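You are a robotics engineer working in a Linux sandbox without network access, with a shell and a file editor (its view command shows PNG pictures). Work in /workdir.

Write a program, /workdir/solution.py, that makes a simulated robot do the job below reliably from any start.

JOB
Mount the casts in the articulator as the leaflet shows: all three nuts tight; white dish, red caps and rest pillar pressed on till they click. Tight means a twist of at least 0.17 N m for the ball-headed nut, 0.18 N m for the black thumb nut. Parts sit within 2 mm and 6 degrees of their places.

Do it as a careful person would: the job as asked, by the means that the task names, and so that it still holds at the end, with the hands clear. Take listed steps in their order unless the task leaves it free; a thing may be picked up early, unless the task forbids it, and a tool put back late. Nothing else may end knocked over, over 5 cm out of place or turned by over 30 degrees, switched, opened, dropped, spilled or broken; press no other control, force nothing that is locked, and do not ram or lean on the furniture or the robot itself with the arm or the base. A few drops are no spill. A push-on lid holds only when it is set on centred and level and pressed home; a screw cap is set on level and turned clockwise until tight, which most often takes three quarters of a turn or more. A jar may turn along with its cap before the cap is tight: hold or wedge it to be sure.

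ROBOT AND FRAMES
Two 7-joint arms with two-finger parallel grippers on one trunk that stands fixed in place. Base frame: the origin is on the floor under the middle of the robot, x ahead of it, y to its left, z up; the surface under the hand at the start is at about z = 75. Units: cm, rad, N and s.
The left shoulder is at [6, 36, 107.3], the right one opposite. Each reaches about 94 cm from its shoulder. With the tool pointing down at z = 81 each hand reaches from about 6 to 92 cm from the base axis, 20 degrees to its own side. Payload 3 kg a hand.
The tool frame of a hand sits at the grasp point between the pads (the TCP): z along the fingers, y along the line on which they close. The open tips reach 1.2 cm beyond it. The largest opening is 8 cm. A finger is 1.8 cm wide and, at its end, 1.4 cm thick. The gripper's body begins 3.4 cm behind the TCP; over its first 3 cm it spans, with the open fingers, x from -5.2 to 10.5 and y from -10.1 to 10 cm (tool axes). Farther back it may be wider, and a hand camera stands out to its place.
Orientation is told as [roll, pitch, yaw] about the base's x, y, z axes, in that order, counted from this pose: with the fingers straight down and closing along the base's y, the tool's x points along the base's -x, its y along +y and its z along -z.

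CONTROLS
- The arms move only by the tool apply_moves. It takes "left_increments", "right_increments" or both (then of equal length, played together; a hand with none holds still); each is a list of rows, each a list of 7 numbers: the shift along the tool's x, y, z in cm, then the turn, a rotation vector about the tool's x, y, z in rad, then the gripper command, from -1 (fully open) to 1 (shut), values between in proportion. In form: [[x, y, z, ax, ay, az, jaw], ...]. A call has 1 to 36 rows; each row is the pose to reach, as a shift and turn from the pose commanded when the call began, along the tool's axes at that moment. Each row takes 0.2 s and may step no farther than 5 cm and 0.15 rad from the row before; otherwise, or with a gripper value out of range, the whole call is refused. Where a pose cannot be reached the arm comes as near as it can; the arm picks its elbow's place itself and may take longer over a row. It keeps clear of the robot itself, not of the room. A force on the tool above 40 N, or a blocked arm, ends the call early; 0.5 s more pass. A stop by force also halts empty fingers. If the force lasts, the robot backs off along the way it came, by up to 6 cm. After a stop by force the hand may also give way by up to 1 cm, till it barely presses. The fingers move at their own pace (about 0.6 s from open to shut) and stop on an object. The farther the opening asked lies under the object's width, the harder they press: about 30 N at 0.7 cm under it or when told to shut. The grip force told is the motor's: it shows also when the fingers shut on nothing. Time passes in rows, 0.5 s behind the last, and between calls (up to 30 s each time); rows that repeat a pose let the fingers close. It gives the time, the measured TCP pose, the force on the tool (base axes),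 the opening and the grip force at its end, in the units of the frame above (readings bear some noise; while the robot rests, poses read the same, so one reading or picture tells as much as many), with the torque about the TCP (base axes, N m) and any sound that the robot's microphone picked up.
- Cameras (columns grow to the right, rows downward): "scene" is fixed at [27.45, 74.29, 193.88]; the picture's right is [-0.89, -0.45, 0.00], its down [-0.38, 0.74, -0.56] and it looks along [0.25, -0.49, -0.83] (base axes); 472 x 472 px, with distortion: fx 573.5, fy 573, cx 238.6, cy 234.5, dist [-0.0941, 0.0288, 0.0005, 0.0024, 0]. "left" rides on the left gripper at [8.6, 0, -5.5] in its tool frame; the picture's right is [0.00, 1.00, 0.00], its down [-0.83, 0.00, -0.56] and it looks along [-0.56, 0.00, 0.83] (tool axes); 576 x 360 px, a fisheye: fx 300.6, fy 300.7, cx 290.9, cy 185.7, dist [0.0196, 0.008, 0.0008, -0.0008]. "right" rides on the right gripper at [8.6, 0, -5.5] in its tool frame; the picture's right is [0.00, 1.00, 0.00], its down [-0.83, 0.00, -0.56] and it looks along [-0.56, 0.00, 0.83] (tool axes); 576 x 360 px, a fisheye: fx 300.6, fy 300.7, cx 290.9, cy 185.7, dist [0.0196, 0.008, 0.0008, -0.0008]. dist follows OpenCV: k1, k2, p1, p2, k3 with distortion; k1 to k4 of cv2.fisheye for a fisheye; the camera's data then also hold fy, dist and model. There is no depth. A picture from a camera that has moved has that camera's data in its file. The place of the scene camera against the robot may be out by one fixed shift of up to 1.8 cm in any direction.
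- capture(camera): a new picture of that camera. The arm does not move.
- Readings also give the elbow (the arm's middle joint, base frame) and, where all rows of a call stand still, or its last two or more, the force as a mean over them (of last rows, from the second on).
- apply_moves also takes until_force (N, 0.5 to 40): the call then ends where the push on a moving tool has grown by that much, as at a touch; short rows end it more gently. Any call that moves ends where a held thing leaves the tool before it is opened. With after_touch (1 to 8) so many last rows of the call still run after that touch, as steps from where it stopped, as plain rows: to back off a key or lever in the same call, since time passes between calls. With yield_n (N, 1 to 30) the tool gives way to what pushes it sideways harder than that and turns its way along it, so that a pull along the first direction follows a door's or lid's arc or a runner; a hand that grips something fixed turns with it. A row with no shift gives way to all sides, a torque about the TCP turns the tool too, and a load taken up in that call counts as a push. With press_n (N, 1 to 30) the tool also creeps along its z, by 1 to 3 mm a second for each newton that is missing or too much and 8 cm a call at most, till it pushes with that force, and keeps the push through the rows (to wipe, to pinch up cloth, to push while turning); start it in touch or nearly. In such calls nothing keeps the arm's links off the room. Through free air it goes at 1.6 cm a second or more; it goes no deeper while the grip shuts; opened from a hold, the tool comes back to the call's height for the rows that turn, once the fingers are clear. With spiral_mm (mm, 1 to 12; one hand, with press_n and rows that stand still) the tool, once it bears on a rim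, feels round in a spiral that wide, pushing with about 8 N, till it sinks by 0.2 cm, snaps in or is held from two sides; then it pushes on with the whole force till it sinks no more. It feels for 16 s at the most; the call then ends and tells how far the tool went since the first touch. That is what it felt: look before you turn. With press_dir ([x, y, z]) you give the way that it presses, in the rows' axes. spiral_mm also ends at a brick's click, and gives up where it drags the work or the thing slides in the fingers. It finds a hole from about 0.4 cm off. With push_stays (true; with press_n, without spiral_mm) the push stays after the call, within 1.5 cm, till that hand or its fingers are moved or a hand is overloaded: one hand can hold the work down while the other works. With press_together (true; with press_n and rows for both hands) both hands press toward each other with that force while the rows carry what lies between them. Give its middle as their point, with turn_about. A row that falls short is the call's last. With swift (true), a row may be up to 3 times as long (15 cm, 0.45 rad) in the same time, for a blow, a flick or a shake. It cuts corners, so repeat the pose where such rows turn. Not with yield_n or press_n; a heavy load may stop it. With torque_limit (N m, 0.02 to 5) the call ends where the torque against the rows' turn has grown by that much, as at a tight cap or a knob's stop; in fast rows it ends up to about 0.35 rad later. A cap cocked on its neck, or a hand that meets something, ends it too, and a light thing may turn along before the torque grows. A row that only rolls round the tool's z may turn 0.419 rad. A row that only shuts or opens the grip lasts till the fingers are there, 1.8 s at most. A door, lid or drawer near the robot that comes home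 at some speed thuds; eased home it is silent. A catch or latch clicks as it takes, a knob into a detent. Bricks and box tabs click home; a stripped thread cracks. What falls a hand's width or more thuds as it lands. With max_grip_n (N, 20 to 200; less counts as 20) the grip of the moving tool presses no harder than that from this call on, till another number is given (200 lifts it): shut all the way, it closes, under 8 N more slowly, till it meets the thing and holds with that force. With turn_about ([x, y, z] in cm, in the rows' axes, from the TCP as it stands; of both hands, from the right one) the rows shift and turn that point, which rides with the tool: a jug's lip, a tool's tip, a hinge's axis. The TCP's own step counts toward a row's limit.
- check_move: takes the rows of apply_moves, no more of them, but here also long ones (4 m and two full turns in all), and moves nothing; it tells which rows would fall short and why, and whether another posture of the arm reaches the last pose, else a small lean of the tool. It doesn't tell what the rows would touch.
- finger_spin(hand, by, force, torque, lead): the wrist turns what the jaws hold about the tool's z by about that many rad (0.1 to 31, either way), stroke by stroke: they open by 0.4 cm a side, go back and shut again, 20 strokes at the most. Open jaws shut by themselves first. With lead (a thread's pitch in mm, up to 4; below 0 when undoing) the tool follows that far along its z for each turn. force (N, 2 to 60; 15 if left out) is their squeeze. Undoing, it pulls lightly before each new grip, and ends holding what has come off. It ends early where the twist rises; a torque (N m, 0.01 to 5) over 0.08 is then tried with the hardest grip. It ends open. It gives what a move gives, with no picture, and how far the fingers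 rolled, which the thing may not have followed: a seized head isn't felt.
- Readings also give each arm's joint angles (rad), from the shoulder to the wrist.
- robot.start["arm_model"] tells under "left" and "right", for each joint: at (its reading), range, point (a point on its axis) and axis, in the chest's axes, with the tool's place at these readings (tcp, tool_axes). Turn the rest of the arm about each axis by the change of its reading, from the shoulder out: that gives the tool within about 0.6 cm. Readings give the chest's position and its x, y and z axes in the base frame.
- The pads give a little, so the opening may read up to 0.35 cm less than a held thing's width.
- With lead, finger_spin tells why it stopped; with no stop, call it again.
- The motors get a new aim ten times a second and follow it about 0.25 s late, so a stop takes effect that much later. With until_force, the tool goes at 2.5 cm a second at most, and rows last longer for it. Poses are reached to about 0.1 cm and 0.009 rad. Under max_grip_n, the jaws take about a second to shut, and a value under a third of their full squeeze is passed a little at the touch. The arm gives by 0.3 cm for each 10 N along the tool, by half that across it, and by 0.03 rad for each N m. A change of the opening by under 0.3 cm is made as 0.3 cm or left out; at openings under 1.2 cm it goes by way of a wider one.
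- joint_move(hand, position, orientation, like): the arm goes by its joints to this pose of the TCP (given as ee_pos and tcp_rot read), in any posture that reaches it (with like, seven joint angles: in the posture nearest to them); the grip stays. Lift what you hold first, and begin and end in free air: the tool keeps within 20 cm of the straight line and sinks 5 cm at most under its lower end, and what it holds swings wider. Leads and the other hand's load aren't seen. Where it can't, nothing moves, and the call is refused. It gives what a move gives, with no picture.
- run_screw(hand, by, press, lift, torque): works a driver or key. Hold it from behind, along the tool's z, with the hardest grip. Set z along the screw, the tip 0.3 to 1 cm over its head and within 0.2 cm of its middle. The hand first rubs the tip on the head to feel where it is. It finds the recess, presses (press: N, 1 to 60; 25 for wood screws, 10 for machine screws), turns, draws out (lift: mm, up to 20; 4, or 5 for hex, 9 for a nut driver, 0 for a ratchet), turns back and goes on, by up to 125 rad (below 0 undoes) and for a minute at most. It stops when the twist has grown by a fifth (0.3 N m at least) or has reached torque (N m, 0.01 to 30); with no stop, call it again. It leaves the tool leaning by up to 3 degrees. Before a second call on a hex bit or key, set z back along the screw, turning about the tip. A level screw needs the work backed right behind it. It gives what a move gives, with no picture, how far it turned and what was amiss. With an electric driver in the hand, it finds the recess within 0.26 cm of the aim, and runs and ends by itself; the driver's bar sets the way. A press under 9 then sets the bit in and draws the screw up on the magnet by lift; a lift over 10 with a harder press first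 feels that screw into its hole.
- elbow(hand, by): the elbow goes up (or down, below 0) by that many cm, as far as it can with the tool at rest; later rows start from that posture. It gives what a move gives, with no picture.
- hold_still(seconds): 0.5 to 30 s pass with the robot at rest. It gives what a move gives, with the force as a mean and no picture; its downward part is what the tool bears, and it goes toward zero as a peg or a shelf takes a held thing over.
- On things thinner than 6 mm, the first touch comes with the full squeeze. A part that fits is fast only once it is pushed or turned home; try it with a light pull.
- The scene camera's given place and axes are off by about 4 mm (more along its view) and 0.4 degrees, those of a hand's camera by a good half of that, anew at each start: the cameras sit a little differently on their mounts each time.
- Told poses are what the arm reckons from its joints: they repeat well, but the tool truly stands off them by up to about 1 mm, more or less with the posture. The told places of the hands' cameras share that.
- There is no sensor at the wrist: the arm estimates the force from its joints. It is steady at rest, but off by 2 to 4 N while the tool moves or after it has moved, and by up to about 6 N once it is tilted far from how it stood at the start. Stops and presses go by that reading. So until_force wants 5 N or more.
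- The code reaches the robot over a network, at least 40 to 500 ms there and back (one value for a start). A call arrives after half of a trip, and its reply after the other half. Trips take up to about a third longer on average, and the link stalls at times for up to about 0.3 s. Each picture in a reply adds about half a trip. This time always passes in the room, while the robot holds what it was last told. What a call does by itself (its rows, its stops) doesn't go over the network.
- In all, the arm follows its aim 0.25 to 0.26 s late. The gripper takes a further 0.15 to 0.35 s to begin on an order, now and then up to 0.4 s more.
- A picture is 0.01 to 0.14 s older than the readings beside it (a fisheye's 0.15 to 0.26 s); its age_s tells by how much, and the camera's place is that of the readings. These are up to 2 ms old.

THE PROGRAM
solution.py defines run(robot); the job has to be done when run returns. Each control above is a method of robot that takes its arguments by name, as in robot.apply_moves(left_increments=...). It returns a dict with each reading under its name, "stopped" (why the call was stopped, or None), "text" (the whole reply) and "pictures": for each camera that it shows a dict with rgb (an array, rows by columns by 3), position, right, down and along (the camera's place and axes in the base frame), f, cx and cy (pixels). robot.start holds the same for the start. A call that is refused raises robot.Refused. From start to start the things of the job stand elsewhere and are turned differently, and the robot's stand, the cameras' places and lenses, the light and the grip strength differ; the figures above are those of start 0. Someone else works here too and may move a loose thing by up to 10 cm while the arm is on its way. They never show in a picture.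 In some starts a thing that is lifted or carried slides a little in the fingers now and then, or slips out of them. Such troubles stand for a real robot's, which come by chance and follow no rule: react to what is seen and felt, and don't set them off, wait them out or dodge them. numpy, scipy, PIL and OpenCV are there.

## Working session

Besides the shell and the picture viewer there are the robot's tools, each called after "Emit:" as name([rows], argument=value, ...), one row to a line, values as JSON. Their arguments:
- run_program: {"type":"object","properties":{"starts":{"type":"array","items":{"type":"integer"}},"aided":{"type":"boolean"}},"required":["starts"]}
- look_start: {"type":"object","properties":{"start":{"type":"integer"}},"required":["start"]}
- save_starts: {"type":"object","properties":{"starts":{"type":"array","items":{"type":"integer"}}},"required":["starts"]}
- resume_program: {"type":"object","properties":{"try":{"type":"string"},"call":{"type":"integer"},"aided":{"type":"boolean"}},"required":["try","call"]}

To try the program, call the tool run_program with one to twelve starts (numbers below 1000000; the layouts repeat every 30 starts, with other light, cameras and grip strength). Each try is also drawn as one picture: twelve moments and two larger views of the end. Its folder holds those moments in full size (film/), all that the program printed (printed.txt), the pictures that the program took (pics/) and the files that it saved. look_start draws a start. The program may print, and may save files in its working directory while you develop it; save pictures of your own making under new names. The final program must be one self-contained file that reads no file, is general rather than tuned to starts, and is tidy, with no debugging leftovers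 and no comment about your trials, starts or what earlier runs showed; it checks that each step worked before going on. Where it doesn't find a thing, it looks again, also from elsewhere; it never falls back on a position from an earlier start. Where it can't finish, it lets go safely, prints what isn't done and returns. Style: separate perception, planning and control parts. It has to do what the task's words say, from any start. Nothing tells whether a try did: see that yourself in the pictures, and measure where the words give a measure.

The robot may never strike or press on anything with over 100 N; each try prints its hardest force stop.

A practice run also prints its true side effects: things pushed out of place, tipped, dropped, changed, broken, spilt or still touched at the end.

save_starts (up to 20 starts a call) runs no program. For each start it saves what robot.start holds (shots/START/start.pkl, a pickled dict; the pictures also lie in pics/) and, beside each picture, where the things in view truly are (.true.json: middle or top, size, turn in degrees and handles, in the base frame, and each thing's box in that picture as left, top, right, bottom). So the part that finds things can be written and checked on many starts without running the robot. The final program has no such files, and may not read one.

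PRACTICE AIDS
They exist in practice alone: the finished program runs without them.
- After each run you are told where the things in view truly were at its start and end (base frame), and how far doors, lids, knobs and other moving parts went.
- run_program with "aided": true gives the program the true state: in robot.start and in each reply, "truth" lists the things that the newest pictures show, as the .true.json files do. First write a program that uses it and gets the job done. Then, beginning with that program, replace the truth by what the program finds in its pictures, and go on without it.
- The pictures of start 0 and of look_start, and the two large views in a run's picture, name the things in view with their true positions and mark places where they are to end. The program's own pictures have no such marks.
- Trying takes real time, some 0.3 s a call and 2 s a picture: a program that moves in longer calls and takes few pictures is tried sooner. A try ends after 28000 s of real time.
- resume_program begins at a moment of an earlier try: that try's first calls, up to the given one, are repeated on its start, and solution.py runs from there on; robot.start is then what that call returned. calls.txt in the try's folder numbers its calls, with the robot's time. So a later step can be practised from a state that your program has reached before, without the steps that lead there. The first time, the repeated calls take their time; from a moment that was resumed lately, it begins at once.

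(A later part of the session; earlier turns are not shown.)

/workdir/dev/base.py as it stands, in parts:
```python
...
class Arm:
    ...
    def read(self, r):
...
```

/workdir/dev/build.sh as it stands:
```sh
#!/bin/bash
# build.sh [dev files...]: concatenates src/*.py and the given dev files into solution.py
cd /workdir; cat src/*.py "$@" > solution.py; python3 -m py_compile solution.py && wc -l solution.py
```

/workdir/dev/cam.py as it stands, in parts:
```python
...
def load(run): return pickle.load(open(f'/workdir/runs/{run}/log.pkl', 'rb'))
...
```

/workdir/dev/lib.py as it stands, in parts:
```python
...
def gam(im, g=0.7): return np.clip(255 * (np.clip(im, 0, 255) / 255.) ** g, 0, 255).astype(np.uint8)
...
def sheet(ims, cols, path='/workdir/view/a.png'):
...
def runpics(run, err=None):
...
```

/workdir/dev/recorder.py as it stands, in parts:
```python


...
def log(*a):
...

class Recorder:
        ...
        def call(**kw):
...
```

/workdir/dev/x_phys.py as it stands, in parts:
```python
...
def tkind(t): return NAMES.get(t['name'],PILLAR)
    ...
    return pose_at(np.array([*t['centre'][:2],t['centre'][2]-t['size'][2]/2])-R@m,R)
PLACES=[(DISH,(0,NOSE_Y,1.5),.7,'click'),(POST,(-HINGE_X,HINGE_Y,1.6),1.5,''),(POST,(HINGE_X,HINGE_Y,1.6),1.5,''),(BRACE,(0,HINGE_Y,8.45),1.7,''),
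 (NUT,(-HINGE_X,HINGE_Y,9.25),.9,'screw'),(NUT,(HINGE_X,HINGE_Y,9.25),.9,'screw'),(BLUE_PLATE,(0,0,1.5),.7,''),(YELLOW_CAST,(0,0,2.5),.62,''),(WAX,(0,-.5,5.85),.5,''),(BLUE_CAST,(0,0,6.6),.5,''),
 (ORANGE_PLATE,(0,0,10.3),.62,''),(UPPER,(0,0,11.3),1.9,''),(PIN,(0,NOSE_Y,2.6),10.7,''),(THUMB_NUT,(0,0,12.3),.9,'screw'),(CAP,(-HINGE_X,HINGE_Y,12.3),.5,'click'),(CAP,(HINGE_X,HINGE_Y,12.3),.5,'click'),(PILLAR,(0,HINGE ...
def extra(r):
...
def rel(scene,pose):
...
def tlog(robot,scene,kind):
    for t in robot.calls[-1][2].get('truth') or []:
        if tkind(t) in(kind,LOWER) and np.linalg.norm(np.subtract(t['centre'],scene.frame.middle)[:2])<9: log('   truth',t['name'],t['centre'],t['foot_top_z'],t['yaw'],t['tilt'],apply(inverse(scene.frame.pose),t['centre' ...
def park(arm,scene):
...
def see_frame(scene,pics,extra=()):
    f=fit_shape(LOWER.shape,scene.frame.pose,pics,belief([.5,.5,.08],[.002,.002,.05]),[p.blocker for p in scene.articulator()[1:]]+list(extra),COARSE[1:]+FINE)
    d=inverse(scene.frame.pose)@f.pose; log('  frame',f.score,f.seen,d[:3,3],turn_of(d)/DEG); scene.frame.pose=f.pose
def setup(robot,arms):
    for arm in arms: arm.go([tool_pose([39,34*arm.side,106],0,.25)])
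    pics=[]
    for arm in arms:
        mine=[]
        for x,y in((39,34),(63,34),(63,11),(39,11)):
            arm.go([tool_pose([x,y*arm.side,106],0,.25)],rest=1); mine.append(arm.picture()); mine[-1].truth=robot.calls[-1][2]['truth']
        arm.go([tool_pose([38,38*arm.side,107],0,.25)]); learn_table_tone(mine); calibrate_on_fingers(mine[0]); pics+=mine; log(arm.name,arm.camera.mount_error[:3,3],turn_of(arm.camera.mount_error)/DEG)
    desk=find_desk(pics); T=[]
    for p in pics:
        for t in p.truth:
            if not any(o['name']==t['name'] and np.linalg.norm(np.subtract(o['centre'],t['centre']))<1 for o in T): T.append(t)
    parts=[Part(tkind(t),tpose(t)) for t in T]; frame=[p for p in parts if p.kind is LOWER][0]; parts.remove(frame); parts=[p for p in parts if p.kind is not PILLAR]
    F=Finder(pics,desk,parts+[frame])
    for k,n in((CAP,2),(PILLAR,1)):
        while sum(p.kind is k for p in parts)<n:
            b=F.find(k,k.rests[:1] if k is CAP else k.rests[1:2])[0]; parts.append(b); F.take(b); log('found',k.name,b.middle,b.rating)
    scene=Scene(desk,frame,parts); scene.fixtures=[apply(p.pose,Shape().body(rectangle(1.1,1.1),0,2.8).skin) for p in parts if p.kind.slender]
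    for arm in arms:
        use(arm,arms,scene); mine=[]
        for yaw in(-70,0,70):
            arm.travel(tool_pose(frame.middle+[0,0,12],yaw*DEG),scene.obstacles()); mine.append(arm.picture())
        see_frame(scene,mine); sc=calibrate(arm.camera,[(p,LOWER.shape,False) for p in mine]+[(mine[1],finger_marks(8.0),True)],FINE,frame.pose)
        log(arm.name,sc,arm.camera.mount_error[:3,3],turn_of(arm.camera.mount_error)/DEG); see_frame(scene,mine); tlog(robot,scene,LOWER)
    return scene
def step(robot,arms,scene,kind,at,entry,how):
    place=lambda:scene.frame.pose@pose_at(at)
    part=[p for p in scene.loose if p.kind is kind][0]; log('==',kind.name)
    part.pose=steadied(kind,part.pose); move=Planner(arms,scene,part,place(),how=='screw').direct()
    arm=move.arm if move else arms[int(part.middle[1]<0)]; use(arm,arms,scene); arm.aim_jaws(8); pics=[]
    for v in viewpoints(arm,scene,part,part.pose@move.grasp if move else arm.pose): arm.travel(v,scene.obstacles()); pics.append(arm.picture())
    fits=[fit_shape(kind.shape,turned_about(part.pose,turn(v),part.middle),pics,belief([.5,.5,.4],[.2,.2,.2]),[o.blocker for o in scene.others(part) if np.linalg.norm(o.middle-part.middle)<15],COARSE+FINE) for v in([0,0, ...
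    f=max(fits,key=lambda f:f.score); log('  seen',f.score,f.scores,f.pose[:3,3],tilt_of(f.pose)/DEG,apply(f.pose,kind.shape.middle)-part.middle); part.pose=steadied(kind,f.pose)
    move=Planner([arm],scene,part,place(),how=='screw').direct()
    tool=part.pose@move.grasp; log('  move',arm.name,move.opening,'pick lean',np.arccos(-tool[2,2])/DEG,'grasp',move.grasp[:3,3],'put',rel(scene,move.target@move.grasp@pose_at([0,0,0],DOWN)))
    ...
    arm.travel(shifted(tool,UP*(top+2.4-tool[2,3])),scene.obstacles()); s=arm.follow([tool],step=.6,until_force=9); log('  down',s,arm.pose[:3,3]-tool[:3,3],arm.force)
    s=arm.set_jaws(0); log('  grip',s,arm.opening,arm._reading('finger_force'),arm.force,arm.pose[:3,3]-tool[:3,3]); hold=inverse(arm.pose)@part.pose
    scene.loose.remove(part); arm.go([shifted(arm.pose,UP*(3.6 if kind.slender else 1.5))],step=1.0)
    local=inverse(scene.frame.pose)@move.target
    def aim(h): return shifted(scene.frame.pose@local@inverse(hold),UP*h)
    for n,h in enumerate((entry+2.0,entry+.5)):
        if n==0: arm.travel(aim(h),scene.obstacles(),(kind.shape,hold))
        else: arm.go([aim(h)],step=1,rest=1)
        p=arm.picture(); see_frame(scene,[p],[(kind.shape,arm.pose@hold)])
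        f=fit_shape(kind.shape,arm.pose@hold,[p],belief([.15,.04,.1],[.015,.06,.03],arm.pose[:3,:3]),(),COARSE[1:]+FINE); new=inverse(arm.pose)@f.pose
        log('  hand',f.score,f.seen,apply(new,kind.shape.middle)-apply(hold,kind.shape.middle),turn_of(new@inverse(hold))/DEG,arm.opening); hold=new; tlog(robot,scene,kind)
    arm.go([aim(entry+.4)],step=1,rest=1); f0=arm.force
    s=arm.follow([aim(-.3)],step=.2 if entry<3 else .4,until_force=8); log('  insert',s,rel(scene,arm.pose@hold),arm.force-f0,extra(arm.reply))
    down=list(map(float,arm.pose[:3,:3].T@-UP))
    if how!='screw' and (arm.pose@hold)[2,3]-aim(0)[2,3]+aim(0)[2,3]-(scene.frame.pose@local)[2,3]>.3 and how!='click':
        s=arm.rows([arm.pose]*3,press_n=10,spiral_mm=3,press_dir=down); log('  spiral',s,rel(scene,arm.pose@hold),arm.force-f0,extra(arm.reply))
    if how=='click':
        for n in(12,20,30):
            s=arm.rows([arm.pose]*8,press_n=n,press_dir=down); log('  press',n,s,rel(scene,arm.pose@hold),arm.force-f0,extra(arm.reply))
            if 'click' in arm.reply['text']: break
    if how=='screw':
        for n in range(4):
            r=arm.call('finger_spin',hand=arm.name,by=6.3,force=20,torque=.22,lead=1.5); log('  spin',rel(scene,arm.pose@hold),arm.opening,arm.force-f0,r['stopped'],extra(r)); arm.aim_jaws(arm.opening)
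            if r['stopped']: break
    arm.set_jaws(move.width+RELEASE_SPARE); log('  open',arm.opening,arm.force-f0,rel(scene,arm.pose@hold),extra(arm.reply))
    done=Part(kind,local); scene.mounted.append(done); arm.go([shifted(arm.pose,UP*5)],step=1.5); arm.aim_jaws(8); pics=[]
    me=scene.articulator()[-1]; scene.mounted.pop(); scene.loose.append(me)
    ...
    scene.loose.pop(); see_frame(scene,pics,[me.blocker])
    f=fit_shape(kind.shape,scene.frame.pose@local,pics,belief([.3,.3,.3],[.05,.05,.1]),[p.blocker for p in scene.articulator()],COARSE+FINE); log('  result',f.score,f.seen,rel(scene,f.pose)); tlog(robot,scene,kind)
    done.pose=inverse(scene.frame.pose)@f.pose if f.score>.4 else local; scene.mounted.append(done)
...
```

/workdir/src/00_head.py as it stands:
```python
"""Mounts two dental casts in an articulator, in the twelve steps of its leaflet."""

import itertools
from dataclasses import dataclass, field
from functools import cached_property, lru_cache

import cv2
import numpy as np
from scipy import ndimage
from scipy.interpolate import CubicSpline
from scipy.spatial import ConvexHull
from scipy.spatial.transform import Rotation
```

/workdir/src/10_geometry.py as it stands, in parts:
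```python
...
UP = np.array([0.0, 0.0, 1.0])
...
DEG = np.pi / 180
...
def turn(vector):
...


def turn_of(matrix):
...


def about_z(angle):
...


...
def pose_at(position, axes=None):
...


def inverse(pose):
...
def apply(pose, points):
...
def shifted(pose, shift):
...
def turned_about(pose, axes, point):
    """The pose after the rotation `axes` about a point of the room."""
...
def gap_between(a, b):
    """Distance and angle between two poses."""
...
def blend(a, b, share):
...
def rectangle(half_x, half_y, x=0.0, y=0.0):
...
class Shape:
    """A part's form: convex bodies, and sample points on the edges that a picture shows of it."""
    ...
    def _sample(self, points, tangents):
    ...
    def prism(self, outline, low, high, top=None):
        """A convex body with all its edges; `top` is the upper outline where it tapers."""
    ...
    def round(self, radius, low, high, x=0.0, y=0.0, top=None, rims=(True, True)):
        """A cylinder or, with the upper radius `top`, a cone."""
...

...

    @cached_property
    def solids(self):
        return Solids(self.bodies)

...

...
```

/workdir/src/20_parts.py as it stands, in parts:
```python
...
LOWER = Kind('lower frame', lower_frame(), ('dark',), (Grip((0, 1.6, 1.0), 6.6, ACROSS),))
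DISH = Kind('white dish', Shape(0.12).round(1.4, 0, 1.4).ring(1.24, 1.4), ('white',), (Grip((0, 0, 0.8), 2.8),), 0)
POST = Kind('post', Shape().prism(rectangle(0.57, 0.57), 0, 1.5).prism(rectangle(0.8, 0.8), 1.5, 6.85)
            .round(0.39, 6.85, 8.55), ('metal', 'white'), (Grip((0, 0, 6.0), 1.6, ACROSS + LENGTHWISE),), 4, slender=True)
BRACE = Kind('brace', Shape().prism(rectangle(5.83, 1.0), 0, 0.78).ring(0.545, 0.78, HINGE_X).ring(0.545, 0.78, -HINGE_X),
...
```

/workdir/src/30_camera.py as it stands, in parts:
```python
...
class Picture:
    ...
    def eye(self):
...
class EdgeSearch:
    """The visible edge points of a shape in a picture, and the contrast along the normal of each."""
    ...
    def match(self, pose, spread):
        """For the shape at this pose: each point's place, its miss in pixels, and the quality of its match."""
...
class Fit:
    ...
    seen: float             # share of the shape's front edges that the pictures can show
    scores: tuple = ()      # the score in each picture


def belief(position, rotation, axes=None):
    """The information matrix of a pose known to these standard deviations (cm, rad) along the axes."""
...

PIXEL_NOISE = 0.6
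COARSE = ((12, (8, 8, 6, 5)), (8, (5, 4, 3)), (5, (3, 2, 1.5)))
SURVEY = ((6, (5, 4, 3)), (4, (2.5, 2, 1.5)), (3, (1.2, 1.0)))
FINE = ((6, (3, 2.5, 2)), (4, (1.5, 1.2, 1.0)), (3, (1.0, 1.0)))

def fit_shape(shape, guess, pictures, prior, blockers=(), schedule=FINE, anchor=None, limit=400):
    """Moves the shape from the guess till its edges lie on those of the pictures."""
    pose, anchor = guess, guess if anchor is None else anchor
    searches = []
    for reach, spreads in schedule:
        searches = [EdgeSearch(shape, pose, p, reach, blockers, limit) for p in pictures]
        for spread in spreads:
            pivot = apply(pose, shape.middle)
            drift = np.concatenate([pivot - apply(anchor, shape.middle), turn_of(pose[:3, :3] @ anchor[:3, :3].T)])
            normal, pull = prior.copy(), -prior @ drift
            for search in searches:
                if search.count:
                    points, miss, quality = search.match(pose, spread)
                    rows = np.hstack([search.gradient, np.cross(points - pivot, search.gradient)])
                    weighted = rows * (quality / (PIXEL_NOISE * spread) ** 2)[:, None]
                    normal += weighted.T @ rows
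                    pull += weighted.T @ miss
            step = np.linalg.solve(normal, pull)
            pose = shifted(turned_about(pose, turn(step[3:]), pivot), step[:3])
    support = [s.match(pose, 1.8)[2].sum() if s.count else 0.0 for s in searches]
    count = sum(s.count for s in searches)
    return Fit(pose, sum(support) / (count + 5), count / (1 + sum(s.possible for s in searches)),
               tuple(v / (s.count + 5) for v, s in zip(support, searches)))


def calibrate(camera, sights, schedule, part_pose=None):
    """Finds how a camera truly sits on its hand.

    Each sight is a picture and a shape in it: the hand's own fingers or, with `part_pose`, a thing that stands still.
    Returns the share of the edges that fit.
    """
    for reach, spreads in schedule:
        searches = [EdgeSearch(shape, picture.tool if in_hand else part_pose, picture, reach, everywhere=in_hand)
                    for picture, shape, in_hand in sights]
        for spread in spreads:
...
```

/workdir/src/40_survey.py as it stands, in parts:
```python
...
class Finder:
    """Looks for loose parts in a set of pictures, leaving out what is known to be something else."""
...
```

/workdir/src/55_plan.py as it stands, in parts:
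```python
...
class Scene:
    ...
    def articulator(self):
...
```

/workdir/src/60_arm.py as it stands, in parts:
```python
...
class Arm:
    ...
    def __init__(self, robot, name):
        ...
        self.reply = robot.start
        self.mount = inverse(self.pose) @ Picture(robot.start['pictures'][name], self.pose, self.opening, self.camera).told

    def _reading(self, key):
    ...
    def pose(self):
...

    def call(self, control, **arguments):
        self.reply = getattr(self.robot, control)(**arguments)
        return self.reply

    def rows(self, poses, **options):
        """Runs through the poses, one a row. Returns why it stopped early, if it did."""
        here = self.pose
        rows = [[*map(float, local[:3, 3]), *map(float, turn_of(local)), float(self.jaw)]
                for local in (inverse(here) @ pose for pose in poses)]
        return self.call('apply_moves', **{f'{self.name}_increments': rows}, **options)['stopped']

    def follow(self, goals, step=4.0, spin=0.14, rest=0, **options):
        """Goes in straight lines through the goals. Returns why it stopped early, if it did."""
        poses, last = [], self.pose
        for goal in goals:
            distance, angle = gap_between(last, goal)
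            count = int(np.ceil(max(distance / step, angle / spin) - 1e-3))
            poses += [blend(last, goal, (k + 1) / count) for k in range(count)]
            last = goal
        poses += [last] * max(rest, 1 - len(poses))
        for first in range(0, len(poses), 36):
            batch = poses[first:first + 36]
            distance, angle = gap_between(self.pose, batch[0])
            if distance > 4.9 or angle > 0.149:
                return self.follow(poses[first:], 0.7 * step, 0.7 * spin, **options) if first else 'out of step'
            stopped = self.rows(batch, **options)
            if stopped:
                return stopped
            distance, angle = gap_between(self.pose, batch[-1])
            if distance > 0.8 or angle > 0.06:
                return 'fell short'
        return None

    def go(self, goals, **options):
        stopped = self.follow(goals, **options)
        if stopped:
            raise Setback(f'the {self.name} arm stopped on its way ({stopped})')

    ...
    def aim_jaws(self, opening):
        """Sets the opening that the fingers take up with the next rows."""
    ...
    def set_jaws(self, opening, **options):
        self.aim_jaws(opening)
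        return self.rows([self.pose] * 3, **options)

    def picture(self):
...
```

```bash
cd /workdir/dev; cat >> lib.py <<'E'
def showcalls(run,a,b):
    st,calls=pickle.load(open(f'/workdir/runs/{run}/calls.pkl','rb'))
    for k in range(a-1,min(b,len(calls))):
        name,kw,r=calls[k]
        if name=='capture': print(k+1,'capture',kw['camera']); continue
        n='left' if 'left_increments' in kw or kw.get('hand')=='left' else 'right'; rows=kw.get(n+'_increments')
        print(k+1,n[0],len(rows) if rows else name,np.round(rows[-1],2).tolist() if rows else '',{a:(np.round(b,2).tolist() if not isinstance(b,str) else b) for a,b in kw.items() if 'incr' not in a},'->',r[n+'_ee_pos'],r[n+'_tcp_rot'],r[n+'_force'],r[n+'_gripper_width'],(r['stopped'] or '')[:60])
E
python3 -c "
from lib import *
showcalls('009_start22',38,52)
st,P=runpics('009_start22'); sheet([gam(p.rgb)[::-1,::-1,::-1] for p in P[-4:]],2)"
```

```text
38 r 3 [0.73, -0.21, 3.18, -0.01, -0.01, -0.15, -0.15] {} -> [50.91, -45.55, 78.74] [0.004, -0.007, -0.115] [1.5, 1.0, 0.4] 4.59 
39 r 4 [0.04, -0.06, 2.38, 0.0, 0.0, 0.0, -0.15] {'until_force': 9} -> [50.88, -45.69, 76.44] [0.004, -0.007, -0.115] [0.3, -0.2, 0.3] 4.59 
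40 r 3 [0.0, 0.0, 0.0, 0.0, 0.0, 0.0, 1.0] {} -> [50.88, -45.69, 76.4] [0.002, -0.009, -0.115] [1.5, -0.9, 0.2] 2.71 
41 r 2 [-0.01, 0.0, -1.5, 0.0, 0.0, 0.0, 1.0] {} -> [50.82, -45.63, 77.85] [0.002, -0.009, -0.115] [0.3, -1.3, -0.4] 2.71 
42 r 21 [8.19, 48.77, -2.73, -0.0, 0.01, -0.05, 1.0] {} -> [48.29, 3.76, 80.5] [0.002, 0.005, -0.061] [0.4, 0.4, 0.5] 2.71 
43 capture right
44 r 3 [0.17, 0.08, 1.37, 0.0, -0.04, -0.0, 1.0] {} -> [48.17, 3.87, 79.17] [0.002, -0.035, -0.063] [-0.3, 0.2, -0.5] 2.71 
45 capture right
46 r 2 [-0.06, -0.02, 0.28, -0.0, 0.02, -0.0, 1.0] {} -> [48.25, 3.78, 78.96] [0.007, -0.01, -0.054] [-0.7, -0.5, -1.1] 2.71 
47 r 8 [0.03, 0.06, 1.47, 0.0, -0.0, 0.01, 1.0] {'until_force': 8} -> [48.29, 3.88, 78.05] [0.007, -0.01, -0.063] [0.6, -0.2, -0.6] 2.71 stopped in row 8 (right hand): the force on the tool changed
48 r 8 [0.0, 0.0, 0.0, 0.0, 0.0, 0.0, 1.0] {'press_n': 12, 'press_dir': [0.01, -0.01, 1.0]} -> [48.3, 3.88, 78.03] [0.007, -0.01, -0.063] [-2.9, -3.9, 10.8] 2.71 
49 r 8 [0.0, 0.0, 0.0, 0.0, 0.0, 0.0, 1.0] {'press_n': 20, 'press_dir': [0.01, -0.01, 1.0]} -> [48.26, 3.88, 77.96] [0.007, -0.012, -0.063] [-5.0, -6.3, 18.3] 2.71 
50 r 8 [0.0, 0.0, 0.0, 0.0, 0.0, 0.0, 1.0] {'press_n': 30, 'press_dir': [0.01, -0.01, 1.0]} -> [48.27, 3.88, 77.95] [0.007, -0.014, -0.063] [-8.0, -9.1, 27.7] 2.71 
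51 r 3 [0.0, 0.0, 0.0, 0.0, 0.0, 0.0, 0.08] {} -> [48.26, 3.86, 77.95] [0.007, -0.014, -0.064] [0.8, 0.1, -0.9] 3.7 
52 r 4 [-0.07, 0.03, -5.0, 0.0, 0.0, 0.0, 0.08] {} -> [48.27, 3.91, 81.61] [0.007, -0.013, -0.063] [1.5, -0.7, 0.1] 3.7 
```

View /workdir/view/a.png

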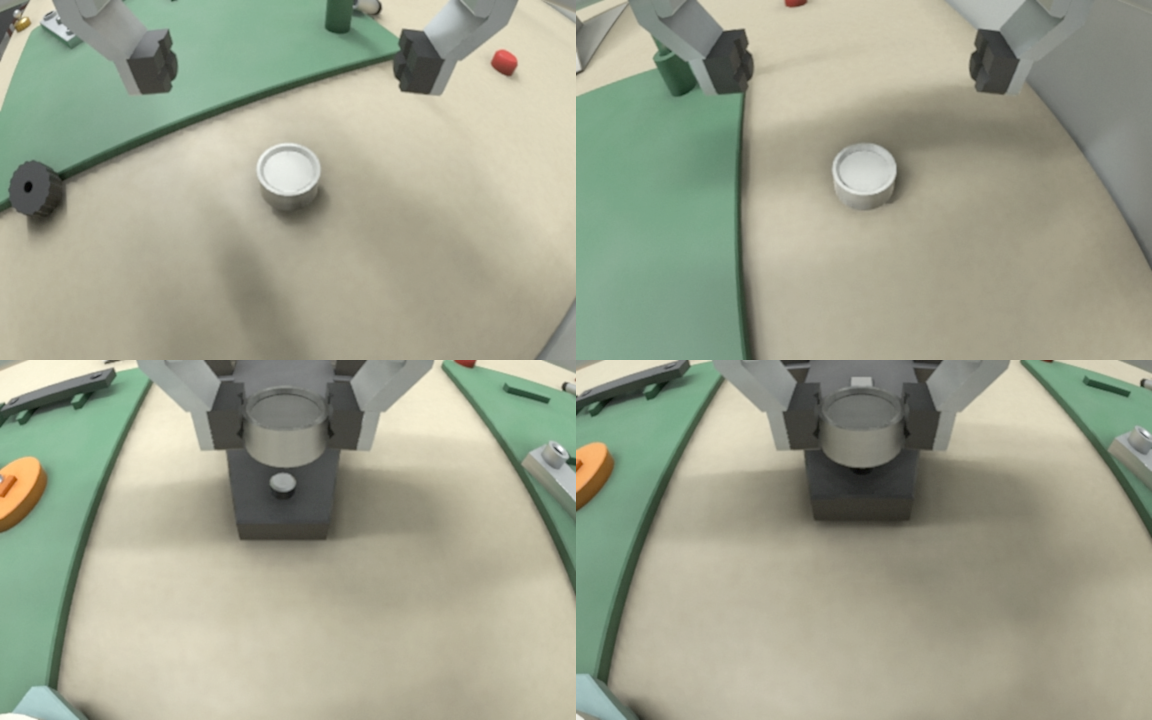

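```bash
cd /workdir; python3 - <<'E'
p='src/60_arm.py'; s=open(p).read()
s=s.replace("""        self.mount = inverse""","""        self.aim = self.pose        # the pose last commanded, from which rows are counted
        self.mount = inverse""")
a=s.index("    def call(self"); b=s.index("    def go(self")
s=s[:a]+'''    def call(self, control, **arguments):
        self.reply = getattr(self.robot, control)(**arguments)
        self.aim = self.pose
        return self.reply

    def rows(self, poses, **options):
        """Runs through the poses, one a row. Returns why it stopped early, if it did."""
        rows = [[*map(float, local[:3, 3]), *map(float, turn_of(local)), float(self.jaw)]
                for local in (inverse(self.aim) @ pose for pose in poses)]
        stopped = self.call('apply_moves', **{f'{self.name}_increments': rows}, **options)['stopped']
        distance, angle = gap_between(self.pose, poses[-1])
        if not stopped and 'press_n' not in options and distance < 0.25 and angle < 0.03:
            self.aim = blend(poses[-1], self.pose, 0.35)
        return stopped

    def follow(self, goals, step=4.0, spin=0.14, rest=0, **options):
        """Goes in straight lines through the goals. Returns why it stopped early, if it did."""
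        shortfalls = 0
        while True:
            poses, last = [], self.aim
            for goal in goals:
                distance, angle = gap_between(last, goal)
                count = int(np.ceil(max(distance / step, angle / spin) - 1e-3))
                poses += [blend(last, goal, (k + 1) / count) for k in range(count)]
                last = goal
            poses += [last] * max(rest, 1 - len(poses))
            batch, goals = poses[:36], poses[36:]
            stopped = self.rows(batch, **options)
            if stopped:
                return stopped
            distance, angle = gap_between(self.pose, batch[-1])
            if distance > 0.5 or angle > 0.04:
                shortfalls, goals = shortfalls + 1, goals or [last]
            if not goals or shortfalls == 3:
                return 'it fell short' if goals else None

'''+s[b:]
s=s.replace("return self.rows([self.pose] * 3, **options)","return self.rows([self.aim] * 3, **options)")
open(p,'w').write(s)
p='src/10_geometry.py'; s=open(p).read()
s=s.replace('''    @cached_property
    def solids(self):''','''    def add(self, other, pose):
        """Takes in another shape that stands upright at this pose."""
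        self._sample(apply(pose, other.points), other.tangents @ pose[:3, :3].T)
        self.bodies += [apply(pose, body) for body in other.bodies]
        self.flanks += [[*apply(pose, flank[:3]), *flank[3:]] for flank in other.flanks]
        self.balls += [(apply(pose, centre), radius) for centre, radius in other.balls]
        return self

    @cached_property
    def solids(self):''')
open(p,'w').write(s)
p='dev/x_phys.py'; s=open(p).read()
s=s.replace("""    f=fit_shape(LOWER.shape,scene.frame.pose,pics,belief([.5,.5,.08],[.002,.002,.05]),[p.blocker for p in scene.articulator()[1:]]+list(extra),COARSE[1:]+FINE)""","""    whole=Shape().add(LOWER.shape,np.eye(4))
    for p in scene.mounted: whole.add(p.kind.shape,p.pose)
    f=fit_shape(whole,scene.frame.pose,pics,belief([.5,.5,.08],[.002,.002,.05]),list(extra),COARSE[1:]+FINE,limit=800)""")
s=s.replace("hold=inverse(arm.pose)@part.pose\n","hold=inverse(arm.pose)@part.pose; hold[1,3]-=apply(hold,move.grasp[:3,3])[1]\n")
s=s.replace("for n,h in enumerate((entry+2.0,entry+.5)):","for n,h in enumerate((max(entry+4.0,11-aim(0)[2,3]+75+at[2]/2),entry+.5)):")
s=s.replace("arm.go([aim(h)],step=1,rest=1)\n        p=arm.picture(); see_frame(scene,[p],[(kind.shape,arm.pose@hold)])","arm.go([aim(h)],step=2,rest=1)\n        p=arm.picture(); log('  off',arm.pose[:3,3]-aim(h)[:3,3]); was=scene.frame.pose; see_frame(scene,[p],[(kind.shape,arm.pose@hold)])\n        if n: scene.frame.pose=blend(was,scene.frame.pose,.3)")
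s=s.replace("f0=arm.force\n","f0=arm.force; log('  off',arm.pose[:3,3]-aim(entry+.4)[:3,3])\n")
s=s.replace("if 'click' in arm.reply['text']","if 'heard' in arm.reply['text']").replace("rows([arm.pose]*","rows([arm.aim]*").replace("UP*5)],step=1.5)","UP*5)],step=3)").replace("f.score,f.scores,","f.score,")
s=s.replace("log('  insert',s,","log('  insert',bool(s),").replace("arm.force-f0,extra(arm.reply))\n    down","arm.force-f0)\n    down")
s=s.replace("F=Finder(pics,desk,parts+[frame])","F=Finder(pics,desk,parts+[frame],low=(desk.front,desk.right),high=(desk.front+60,10))")
open(p,'w').write(s)
E
dev/build.sh dev/recorder.py dev/x_phys.py
```

```text
1515 solution.py
```

Emit:
run_program(starts=[22], aided=true)

```text
start 22: the program crashed; ended at 253 s after 143 calls; force stops 0; side effects: none; picture: runs/010_start22/film.png
truly, at the start (base frame, cm): lower articulator frame middle [54.2, 3.5, 76.5], turned -93.0 degrees; square post middle [60.8, 36.6, 80.2], turned -89.0 degrees; square post middle [60.9, 30.1, 80.2], turned -89.0 degrees; cross brace middle [61.0, 22.1, 77.0], turned -89.0 degrees; blue mounting plate middle [54.5, 48.3, 75.8], turned 87.0 degrees; yellow mounted cast middle [51.2, 27.4, 77.6], turned -89.0 degrees; red wax bite middle [35.5, 33.1, 76.3], turned 171.0 degrees; blue mounted cast middle [36.5, 11.2, 77.5], turned -31.0 degrees; orange mounting plate middle [50.2, 20.0, 77.2], turned -15.0 degrees; upper articulator frame middle [45.0, -15.6, 76.8], turned 113.0 degrees; incisal pin middle [61.0, -35.4, 82.1], turned -93.0 degrees; ball-headed nut middle [31.7, -5.2, 76.4], turned 83.0 degrees; ball-headed nut middle [82.0, -27.4, 76.4], turned -128.0 degrees; black thumb nut middle [38.3, -39.7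, 76.2], turned 57.0 degrees; white incisal dish middle [50.9, -45.5, 75.7], turned 177.0 degrees; red joint cap middle [65.9, -15.0, 76.5], turned -164.0 degrees
truly, at the end (base frame, cm): lower articulator frame middle [54.2, 3.5, 76.5], turned -93.0 degrees; square post middle [60.3, 7.7, 81.0], turned -93.0 degrees; square post middle [59.7, -1.5, 81.0], turned -3.0 degrees; cross brace middle [60.1, 3.2, 84.0], turned -94.0 degrees; blue mounting plate middle [54.5, 48.3, 75.8], turned 87.0 degrees; yellow mounted cast middle [51.2, 27.4, 77.6], turned -89.0 degrees; red wax bite middle [35.5, 33.1, 76.3], turned 171.0 degrees; blue mounted cast middle [36.5, 11.2, 77.5], turned -31.0 degrees; orange mounting plate middle [50.2, 20.0, 77.2], turned -15.0 degrees; upper articulator frame middle [45.0, -15.6, 76.8], turned 113.0 degrees; incisal pin middle [61.0, -35.4, 82.1], turned -93.0 degrees; ball-headed nut middle [66.9, 6.4, 76.4], turned -45.0 degrees; ball-headed nut middle [82.0, -27.4, 76.4], turned -128.0 degrees; black thumb nut middle [38.3, -39.7, 76.2], turned 57.0 degrees; white incisal dish middle [48.2, 3.8, 77.3], turned 157.0 degrees; red joint cap middle [65.9, -15.0, 76.5], turned -164.0 degrees
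Traceback (most recent call last):
  File "solution.py", line 1511, in run
    step(robot,arms,scene,*PLACES[n])
    ~~~~^^^^^^^^^^^^^^^^^^^^^^^^^^^^^
  File "solution.py", line 1460, in step
    tool=part.pose@move.grasp; log('  move',arm.name,move.opening,'pick lean',np.arccos(-tool[2,2])/DEG,'grasp',move.grasp[:3,3],'put',rel(scene,move.target@move.grasp@pose_at([0,0,0],DOWN)))
                   ^^^^^^^^^^
AttributeError: 'NoneType' object has no attribute 'grasp'
```

```bash
cd /workdir; tail -n +11 runs/010_start22/log.txt | cut -c1-420
```

```text
[33 70s]   frame 0.72 1.0 [0.02, 0.01, 0.03] [0.04, 0.06, 0.08]
[33 70s]    truth lower articulator frame [54.2, 3.5, 76.5] [75.0, 78.1] -93.0 0 [-0.01, -0.23, 1.51]
[33 70s] state 0
[33 70s] == white dish
[37 80s]   seen 0.64 [50.97, -45.56, 74.9] 1.3 [0.06, -0.06, -0.1]
[37 80s]   move right 4.6 pick lean 1.3 grasp [0.0, 0.0, 1.6] put ([0.0, -6.2, 3.1], [0.0, 0.0, 90.0])
[39 83s]   down None [0.0, 0.02, -0.0] [1.9, -1.5, 0.5]
[40 84s]   grip None 2.71 43.3 [1.9, -1.7, 0.5] [-0.02, 0.01, -0.02]
[43 95s]   off [-0.08, -0.05, 0.23]
[43 95s]   frame 0.74 0.51 [0.01, -0.08, 0.03] [-0.09, -0.02, 0.12]
[43 95s]   hand 0.48 0.62 [0.1, -0.03, -0.08] [0.42, 1.23, -0.04] 2.71
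[43 95s]    truth lower articulator frame [54.2, 3.5, 76.5] [75.0, 78.1] -93.0 0 [-0.01, -0.15, 1.48]
[43 95s]    truth white incisal dish [48.1, 3.8, 86.2] [85.5, 86.9] 157.0 1 [0.07, -6.3, 11.15]
[45 98s]   off [-0.09, -0.02, 0.11]
[45 98s]   frame 0.59 0.2 [0.07, -0.01, -0.03] [0.05, 0.02, -0.04]
[45 98s]   hand 0.56 0.61 [0.03, 0.0, -0.05] [0.05, 0.1, -0.0] 2.71
[45 98s]    truth lower articulator frame [54.2, 3.5, 76.5] [75.0, 78.1] -93.0 0 [-0.03, -0.15, 1.49]
[45 98s]    truth white incisal dish [48.1, 3.8, 78.6] [77.9, 79.3] 157.0 1 [0.04, -6.26, 3.56]
[46 100s]   off [-0.1, -0.0, 0.09]
[47 103s]   insert True ([0.01, -6.15, 1.72], [-0.0, 0.1, -0.0]) [-1.7, -1.7, -1.4]
[48 108s]   press 12 None ([-0.01, -6.15, 1.7], [0.2, 0.1, 0.0]) [-2.4, -3.3, 9.4] []
[49 112s]   press 20 None ([-0.01, -6.18, 1.58], [0.2, 0.1, -0.1]) [-7.6, -8.1, 19.8] ['heard: snap']
[50 114s]   open 3.7 [-1.0, -2.2, -1.1] ([-0.0, -6.19, 1.58], [0.1, 0.3, 0.0]) []
[56 123s]   frame 0.64 0.72 [0.03, 0.11, -0.06] [0.39, 0.08, 0.16]
[56 123s]   result 0.68 1.0 ([-0.06, -6.2, 1.61], [-0.4, 2.2, 4.5])
[56 123s]    truth lower articulator frame [54.2, 3.5, 76.5] [75.0, 78.1] -93.0 0 [-0.07, -0.25, 1.55]
[56 123s]    truth white incisal dish [48.2, 3.8, 77.3] [76.6, 78.0] 157.0 0 [-0.02, -6.26, 2.36]
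[56 123s] state 1
[56 123s] == post
[61 136s]   seen 0.48 [60.69, 36.59, 75.73] 0.18 [-0.12, -0.02, -0.17]
[61 136s]   move left 3.4 pick lean 0.18 grasp [0.0, 0.0, 6.3] put ([-4.6, 5.6, 7.9], [0.0, 0.0, 90.0])
[63 139s]   down None [-0.02, 0.05, 0.03] [0.8, 1.4, 2.0]
[64 143s]   grip None 1.55 43.3 [1.0, 1.5, 2.0] [-0.01, 0.06, 0.02]
[67 154s]   off [0.02, 0.03, 0.01]
[67 154s]   frame 0.7 0.62 [-0.02, -0.14, -0.08] [-0.19, -0.11, -0.14]
[67 154s]   hand 0.51 0.58 [-0.02, 0.01, -0.13] [-0.14, -1.67, 0.25] 1.55
[67 154s]    truth lower articulator frame [54.2, 3.5, 76.5] [75.0, 78.1] -93.0 0 [-0.04, -0.11, 1.63]
[67 154s]    truth square post [60.4, 7.7, 86.6] [82.3, 90.9] -93.0 1 [-4.6, 5.81, 11.74]
[69 158s]   off [-0.01, -0.01, -0.01]
[69 158s]   frame 0.68 0.61 [-0.05, 0.02, 0.0] [-0.21, -0.01, -0.09]
[69 158s]   hand 0.52 0.58 [0.03, -0.01, -0.03] [-0.33, 0.01, 0.15] 1.55
[69 158s]    truth lower articulator frame [54.2, 3.5, 76.5] [75.0, 78.1] -93.0 0 [-0.03, -0.12, 1.63]
[69 158s]    truth square post [60.2, 7.7, 82.8] [78.5, 87.2] -93.0 2 [-4.58, 5.6, 7.94]
[70 159s]   off [0.03, 0.03, 0.04]
[71 164s]   insert True ([-4.63, 5.71, 1.83], [0.1, 0.2, 0.4]) [-0.7, 0.1, -0.3]
[72 166s]   open 2.54 [-0.1, 0.3, -1.0] ([-4.58, 5.64, 1.83], [0.1, 0.2, 0.4]) []
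[77 175s]   frame 0.67 0.75 [0.01, 0.03, 0.0] [-0.12, 0.04, 0.09]
[77 176s]   result 0.62 0.89 ([-4.59, 5.6, 1.68], [0.2, 0.2, 1.5])
[77 176s]    truth lower articulator frame [54.2, 3.5, 76.5] [75.0, 78.1] -93.0 0 [-0.04, -0.15, 1.62]
[77 176s]    truth square post [60.3, 7.7, 81.0] [76.7, 85.3] -93.0 0 [-4.59, 5.67, 6.15]
[77 176s] state 2
[77 176s] == post
[81 184s]   seen 0.44 [60.79, 30.12, 75.8] 0.25 [-0.12, 0.03, -0.1]
[81 184s]   move left 3.4 pick lean 0.25 grasp [0.0, 0.0, 6.3] put ([4.6, 5.6, 7.9], [0.0, 0.0, 90.0])
[83 191s]   down None [0.01, 0.04, -0.06] [0.1, 0.8, 2.0]
[84 194s]   grip None 1.55 43.1 [0.4, 0.9, 2.1] [0.02, 0.04, -0.05]
[87 207s]   off [-0.06, 0.01, 0.0]
[87 207s]   frame 0.64 0.68 [-0.01, -0.05, 0.04] [-0.08, 0.03, 0.53]
[87 207s]   hand 0.51 0.58 [-0.0, 0.03, -0.03] [0.05, -1.75, 0.17] 1.55
[87 207s]    truth lower articulator frame [54.2, 3.5, 76.5] [75.0, 78.1] -93.0 0 [-0.03, -0.1, 1.58]
[87 207s]    truth square post [60.3, 7.7, 81.0] [76.7, 85.3] -93.0 0 [-4.53, 5.76, 6.12]
[87 207s]    truth square post [59.7, -1.5, 86.3] [82.0, 90.6] -4.0 0 [4.69, 5.59, 11.41]
[89 210s]   off [-0.03, -0.01, 0.01]
[89 210s]   frame 0.64 0.67 [-0.03, -0.0, 0.0] [-0.01, 0.02, -0.5]
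[89 210s]   hand 0.52 0.58 [0.03, -0.01, -0.03] [0.32, 0.06, -0.35] 1.55
[89 210s]    truth lower articulator frame [54.2, 3.5, 76.5] [75.0, 78.1] -93.0 0 [-0.03, -0.1, 1.58]
[89 210s]    truth square post [60.3, 7.7, 81.0] [76.7, 85.3] -93.0 0 [-4.54, 5.74, 6.12]
[89 210s]    truth square post [59.7, -1.5, 82.9] [78.6, 87.2] -3.0 2 [4.68, 5.62, 8.01]
[90 211s]   off [-0.04, -0.02, 0.03]
[91 216s]   insert True ([4.63, 5.71, 1.78], [-0.0, -0.2, 90.2]) [2.7, -0.8, 0.6]
[92 218s]   open 2.54 [2.3, -0.5, -0.4] ([4.66, 5.6, 1.81], [-0.0, -0.2, 90.2]) []
[97 227s]   frame 0.64 0.64 [0.01, 0.05, -0.02] [-0.04, -0.04, -0.29]
[97 227s]   result 0.59 0.88 ([4.6, 5.61, 1.62], [0.3, -0.2, 90.4])
[97 227s]    truth lower articulator frame [54.2, 3.5, 76.5] [75.0, 78.1] -93.0 0 [-0.03, -0.15, 1.61]
[97 227s]    truth square post [60.3, 7.7, 81.0] [76.7, 85.3] -93.0 0 [-4.58, 5.66, 6.15]
[97 227s]    truth square post [59.7, -1.4, 81.0] [76.7, 85.3] -3.0 0 [4.54, 5.6, 6.14]
[97 227s] state 3
[97 227s] == brace
[101 237s]   seen 0.63 [60.88, 22.08, 76.51] 0.12 [-0.12, -0.03, -0.09]
[101 237s]   move left 3.8 pick lean 0.12 grasp [0.0, 0.0, 0.7] put ([-0.0, 5.6, 9.15], [0.0, 0.0, 0.0])
[103 240s]   down None [-0.02, 0.04, -0.03] [2.9, 0.4, 2.2]
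[104 244s]   grip None 1.91 43.3 [2.8, 0.5, 2.3] [-0.02, 0.05, -0.04]
[107 253s]   off [-0.06, 0.01, 0.08]
[107 253s]   frame 0.64 0.73 [0.05, -0.08, -0.04] [-0.05, -0.04, -0.18]
[107 253s]   hand 0.64 0.45 [0.01, -0.08, 0.07] [-0.24, 0.51, -0.28] 1.91
[107 253s]    truth lower articulator frame [54.2, 3.5, 76.5] [75.0, 78.1] -93.0 0 [-0.08, -0.08, 1.65]
[107 253s]    truth cross brace [60.0, 3.2, 90.1] [89.7, 90.5] -93.0 0 [-0.11, 5.63, 15.29]
[109 257s]   off [-0.0, 0.04, -0.08]
[109 257s]   frame 0.66 0.67 [-0.09, 0.02, -0.02] [-0.06, 0.02, 0.1]
[109 257s]   hand 0.63 0.45 [-0.02, -0.0, -0.04] [-0.17, -0.06, -0.02] 1.91
[109 257s]    truth lower articulator frame [54.2, 3.5, 76.5] [75.0, 78.1] -93.0 0 [-0.05, -0.08, 1.65]
[109 257s]    truth cross brace [60.0, 3.1, 86.0] [85.5, 86.5] -94.0 1 [0.01, 5.66, 11.2]
[110 258s]   off [-0.02, -0.04, 0.08]
[111 264s]   insert True ([0.04, 5.63, 8.66], [0.3, 0.2, 0.1]) [0.7, -0.1, 2.0]
[112 266s]   open 2.9 [0.3, 0.1, 1.7] ([0.11, 5.58, 8.65], [-0.1, -0.0, 0.1]) []
[117 275s]   frame 0.6 0.7 [0.02, 0.03, 0.01] [-0.08, -0.0, 0.03]
[117 275s]   result 0.57 0.97 ([0.02, 5.57, 8.51], [1.5, -0.5, 0.2])
[117 275s]    truth lower articulator frame [54.2, 3.5, 76.5] [75.0, 78.1] -93.0 0 [-0.07, -0.12, 1.64]
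[117 275s]    truth cross brace [60.0, 3.1, 84.0] [83.6, 84.4] -93.0 0 [-0.01, 5.63, 9.19]
[117 275s] state 4
[117 275s] == ball-headed nut
[121 285s]   seen 0.65 [31.5, -5.06, 75.04] 0.17 [-0.2, 0.15, 0.09]
[121 285s]   move left 4.24 pick lean 0.17 grasp [0.0, 0.0, 1.35] put ([-4.6, 5.6, 10.6], [-0.0, -0.0, 90.0])
[123 290s]   down None [0.01, 0.04, -0.01] [1.5, 2.8, 0.4]
[124 292s]   grip None 2.41 43.2 [2.1, 3.0, -0.3] [-0.02, 0.08, -0.02]
[127 303s]   off [-0.02, -0.01, 0.05]
[127 303s]   frame 0.67 0.74 [-0.04, 0.0, 0.11] [-0.43, 0.14, -0.32]
[127 303s]   hand 0.59 0.62 [0.13, 0.01, -0.02] [-0.03, 1.23, 0.0] 2.41
[127 303s]    truth lower articulator frame [54.2, 3.5, 76.5] [75.0, 78.1] -93.0 0 [-0.03, -0.13, 1.53]
[127 303s]    truth ball-headed nut [60.3, 7.7, 90.7] [89.3, 92.2] 179.0 1 [-4.64, 5.44, 15.82]
[129 307s]   off [-0.04, -0.05, -0.03]
[129 307s]   frame 0.61 0.7 [-0.07, -0.01, 0.07] [-0.29, 0.14, 0.05]
[129 307s]   hand 0.56 0.62 [0.16, 0.03, -0.11] [0.02, 0.46, 0.0] 2.41
[129 307s]    truth lower articulator frame [54.2, 3.5, 76.5] [75.0, 78.1] -93.0 0 [-0.01, -0.13, 1.51]
[129 307s]    truth ball-headed nut [60.5, 7.6, 86.9] [85.4, 88.3] 179.0 0 [-4.54, 5.7, 12.01]
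[130 309s]   off [0.03, 0.0, 0.02]
[131 312s]   insert True ([-4.62, 5.6, 10.57], [-0.1, 0.3, 0.0]) [0.6, 0.1, 0.0]
[132 349s]   spin ([-4.92, 5.83, 10.35], [-0.5, 2.4, -70.3]) 0.0 [0.4, 0.7, 0.2] the grip shut on nothing ['fingers rolled: 4.363', 'strokes: 2', 'stopped: the grip shut on nothing']
[133 352s]   open 3.3 [0.2, 0.7, -0.5] ([-4.92, 5.83, 10.35], [-0.5, 2.4, -70.3]) []
[138 359s]   frame 0.63 0.81 [0.01, -0.01, -0.04] [0.22, 0.04, 0.22]
[138 359s]   result 0.26 0.91 ([-4.6, 5.44, 9.19], [-2.8, 1.1, 2.5])
[138 359s]    truth lower articulator frame [54.2, 3.5, 76.5] [75.0, 78.1] -93.0 0 [-0.02, -0.11, 1.55]
[138 359s] state 5
[138 359s] == ball-headed nut
[143 373s]   seen 0.53 [81.94, -27.48, 75.1] 2.25 [-0.0, -0.07, 0.15]
```

```bash
cd /workdir; python3 - <<'E'
p='src/30_camera.py'; s=open(p).read()
a=s.index("def fit_shape("); b=s.index("def calibrate(")
s=s[:a]+'''def fit_shape(shape, guess, pictures, prior, blockers=(), schedule=FINE, anchor=None, limit=400):
    """Moves the shape from the guess till its edges lie on those of the pictures.

    The prior holds it to the anchor. Its size is left a little free, so that blur doesn't pass for nearness.
    """
    pose, anchor, growth = guess, guess if anchor is None else anchor, 0.0
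    prior = block_diag(prior, (shape.radius / SIZE_NOISE) ** 2)

    def grown():
        return pose @ pose_at(-growth * shape.middle, (1 + growth) * np.eye(3))

    searches = []
    for reach, spreads in schedule:
        searches = [EdgeSearch(shape, pose, p, reach, blockers, limit) for p in pictures]
        for spread in spreads:
            pivot = apply(pose, shape.middle)
            drift = np.r_[pivot - apply(anchor, shape.middle), turn_of(pose[:3, :3] @ anchor[:3, :3].T), growth]
            normal, pull = prior.copy(), -prior @ drift
            for search in searches:
                if search.count:
                    points, miss, quality = search.match(grown(), spread)
                    slope, arm = search.gradient, points - pivot
                    rows = np.column_stack([slope, np.cross(arm, slope), (arm * slope).sum(1)])
                    weighted = rows * (quality / (PIXEL_NOISE * spread) ** 2 / (1 + search.count / 60))[:, None]
                    normal += weighted.T @ rows
                    pull += weighted.T @ miss
            step = np.linalg.solve(normal, pull)
            pose, growth = shifted(turned_about(pose, turn(step[3:6]), pivot), step[:3]), growth + step[6]
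    support = sum(s.match(grown(), 1.8)[2].sum() for s in searches if s.count)
    count = sum(s.count for s in searches)
    return Fit(pose, support / (count + 5), count / (1 + sum(s.possible for s in searches)), count, growth)


'''+s[b:]
s=s.replace("    scores: tuple = ()      # the score in each picture\n","    count: int              # how many edge points they show\n    growth: float\n").replace("PIXEL_NOISE = 0.6\n","PIXEL_NOISE, SIZE_NOISE = 0.6, 0.025\n")
open(p,'w').write(s)
p='src/00_head.py'; s=open(p).read(); s=s.replace("from scipy.spatial import ConvexHull","from scipy.linalg import block_diag\nfrom scipy.spatial import ConvexHull"); open(p,'w').write(s)
p='src/20_parts.py'; s=open(p).read()
s=s.replace("rectangle(0.57, 0.57), 0, 1.5).prism(rectangle(0.8, 0.8), 1.5, 6.85)\n            .round(0.39, 6.85, 8.55)","rectangle(0.57, 0.57), 0, 1.4).prism(rectangle(0.8, 0.8), 1.4, 6.9)\n            .round(0.39, 6.9, 8.6)")
open(p,'w').write(s)
p='dev/x_phys.py'; s=open(p).read()
s=s.replace("HINGE_Y,1.6)","HINGE_Y,1.7)").replace("8.45),1.7","8.6),1.7").replace("9.25),.9","9.4),.9").replace("NOSE_Y,1.5)","NOSE_Y,1.6)").replace("(0,0,1.5)","(0,0,1.6)").replace("(0,0,2.5)","(0,0,2.6)").replace("5.85","5.95").replace("(0,0,6.6)","(0,0,6.7)").replace("10.3)","10.4)").replace("11.3)","11.4)").replace("12.3)","12.4)")
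s=s.replace("belief([.15,.04,.1],[.015,.06,.03],arm.pose[:3,:3]),(),COARSE[1:]+FINE)","belief([.1,.04,.06],[.015,.04,.03],arm.pose[:3,:3]),(),COARSE[1:]+FINE,anchor=arm.pose@hold0)").replace("    local=inverse(scene.frame.pose)@move.target\n","    local=inverse(scene.frame.pose)@move.target; hold0=hold\n")
s=s.replace("log('  hand',f.score,f.seen,apply(new,kind.shape.middle)-apply(hold,kind.shape.middle),turn_of(new@inverse(hold))/DEG,arm.opening)","log('  hand',f.score,f.growth*100,apply(new,kind.shape.middle)-apply(hold0,kind.shape.middle),turn_of(new@inverse(hold0))/DEG,arm.opening)")
s=s.replace("log('  seen',f.score,","log('  seen',f.score,f.growth*100,").replace("log('  result',f.score,f.seen,","log('  result',f.score,f.growth*100,")
s=s.replace("if tkind(t) in(kind,LOWER) and","if tkind(t) is kind and")
s=s.replace("""    s=arm.follow([aim(-.3)]""","""    if how=='screw' and PROBE:
        down=list(map(float,arm.pose[:3,:3].T@-UP))
        for ax in(1,0):
            for d in(-.3,-.2,-.1,0,.1,.2,.3):
                o=scene.frame.pose[:3,ax]*d; arm.go([shifted(aim(entry+.6),o)],step=1,rest=1); s=arm.follow([shifted(aim(0),o)],step=.15,until_force=6); log('  probe',ax,d,rel(scene,arm.pose@hold)[0]); arm.go([shifted(arm.aim,UP*.8)])
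        arm.go([aim(entry+.5)],step=1,rest=1)
    s=arm.follow([aim(-.3)]""")
s=s.replace("""        for n in range(4):
            r=arm.call""","""        for n in range(3):
            a=arm.aim; s=arm.rows([a@pose_at([0,0,0],about_z(.2*(k+1))) for k in range(3)]+[a@pose_at([0,0,0],about_z(.6))]*3,press_n=7); log('  turn',s,rel(scene,arm.pose@hold),arm.force-f0,arm._reading('moment'),extra(arm.reply))
        arm.picture(); tlog(robot,scene,kind)
        for n in range(6):
            r=arm.call""").replace("arm.aim_jaws(arm.opening)\n","arm.aim_jaws(arm.opening); arm.picture(); tlog(robot,scene,kind)\n")
s+="PROBE=True\n"
open(p,'w').write(s)
E
echo "/workdir/runs/010_start22/state4.pkl 5" > dev/resume.txt; dev/build.sh dev/recorder.py dev/x_phys.py
```

```text
1535 solution.py
```

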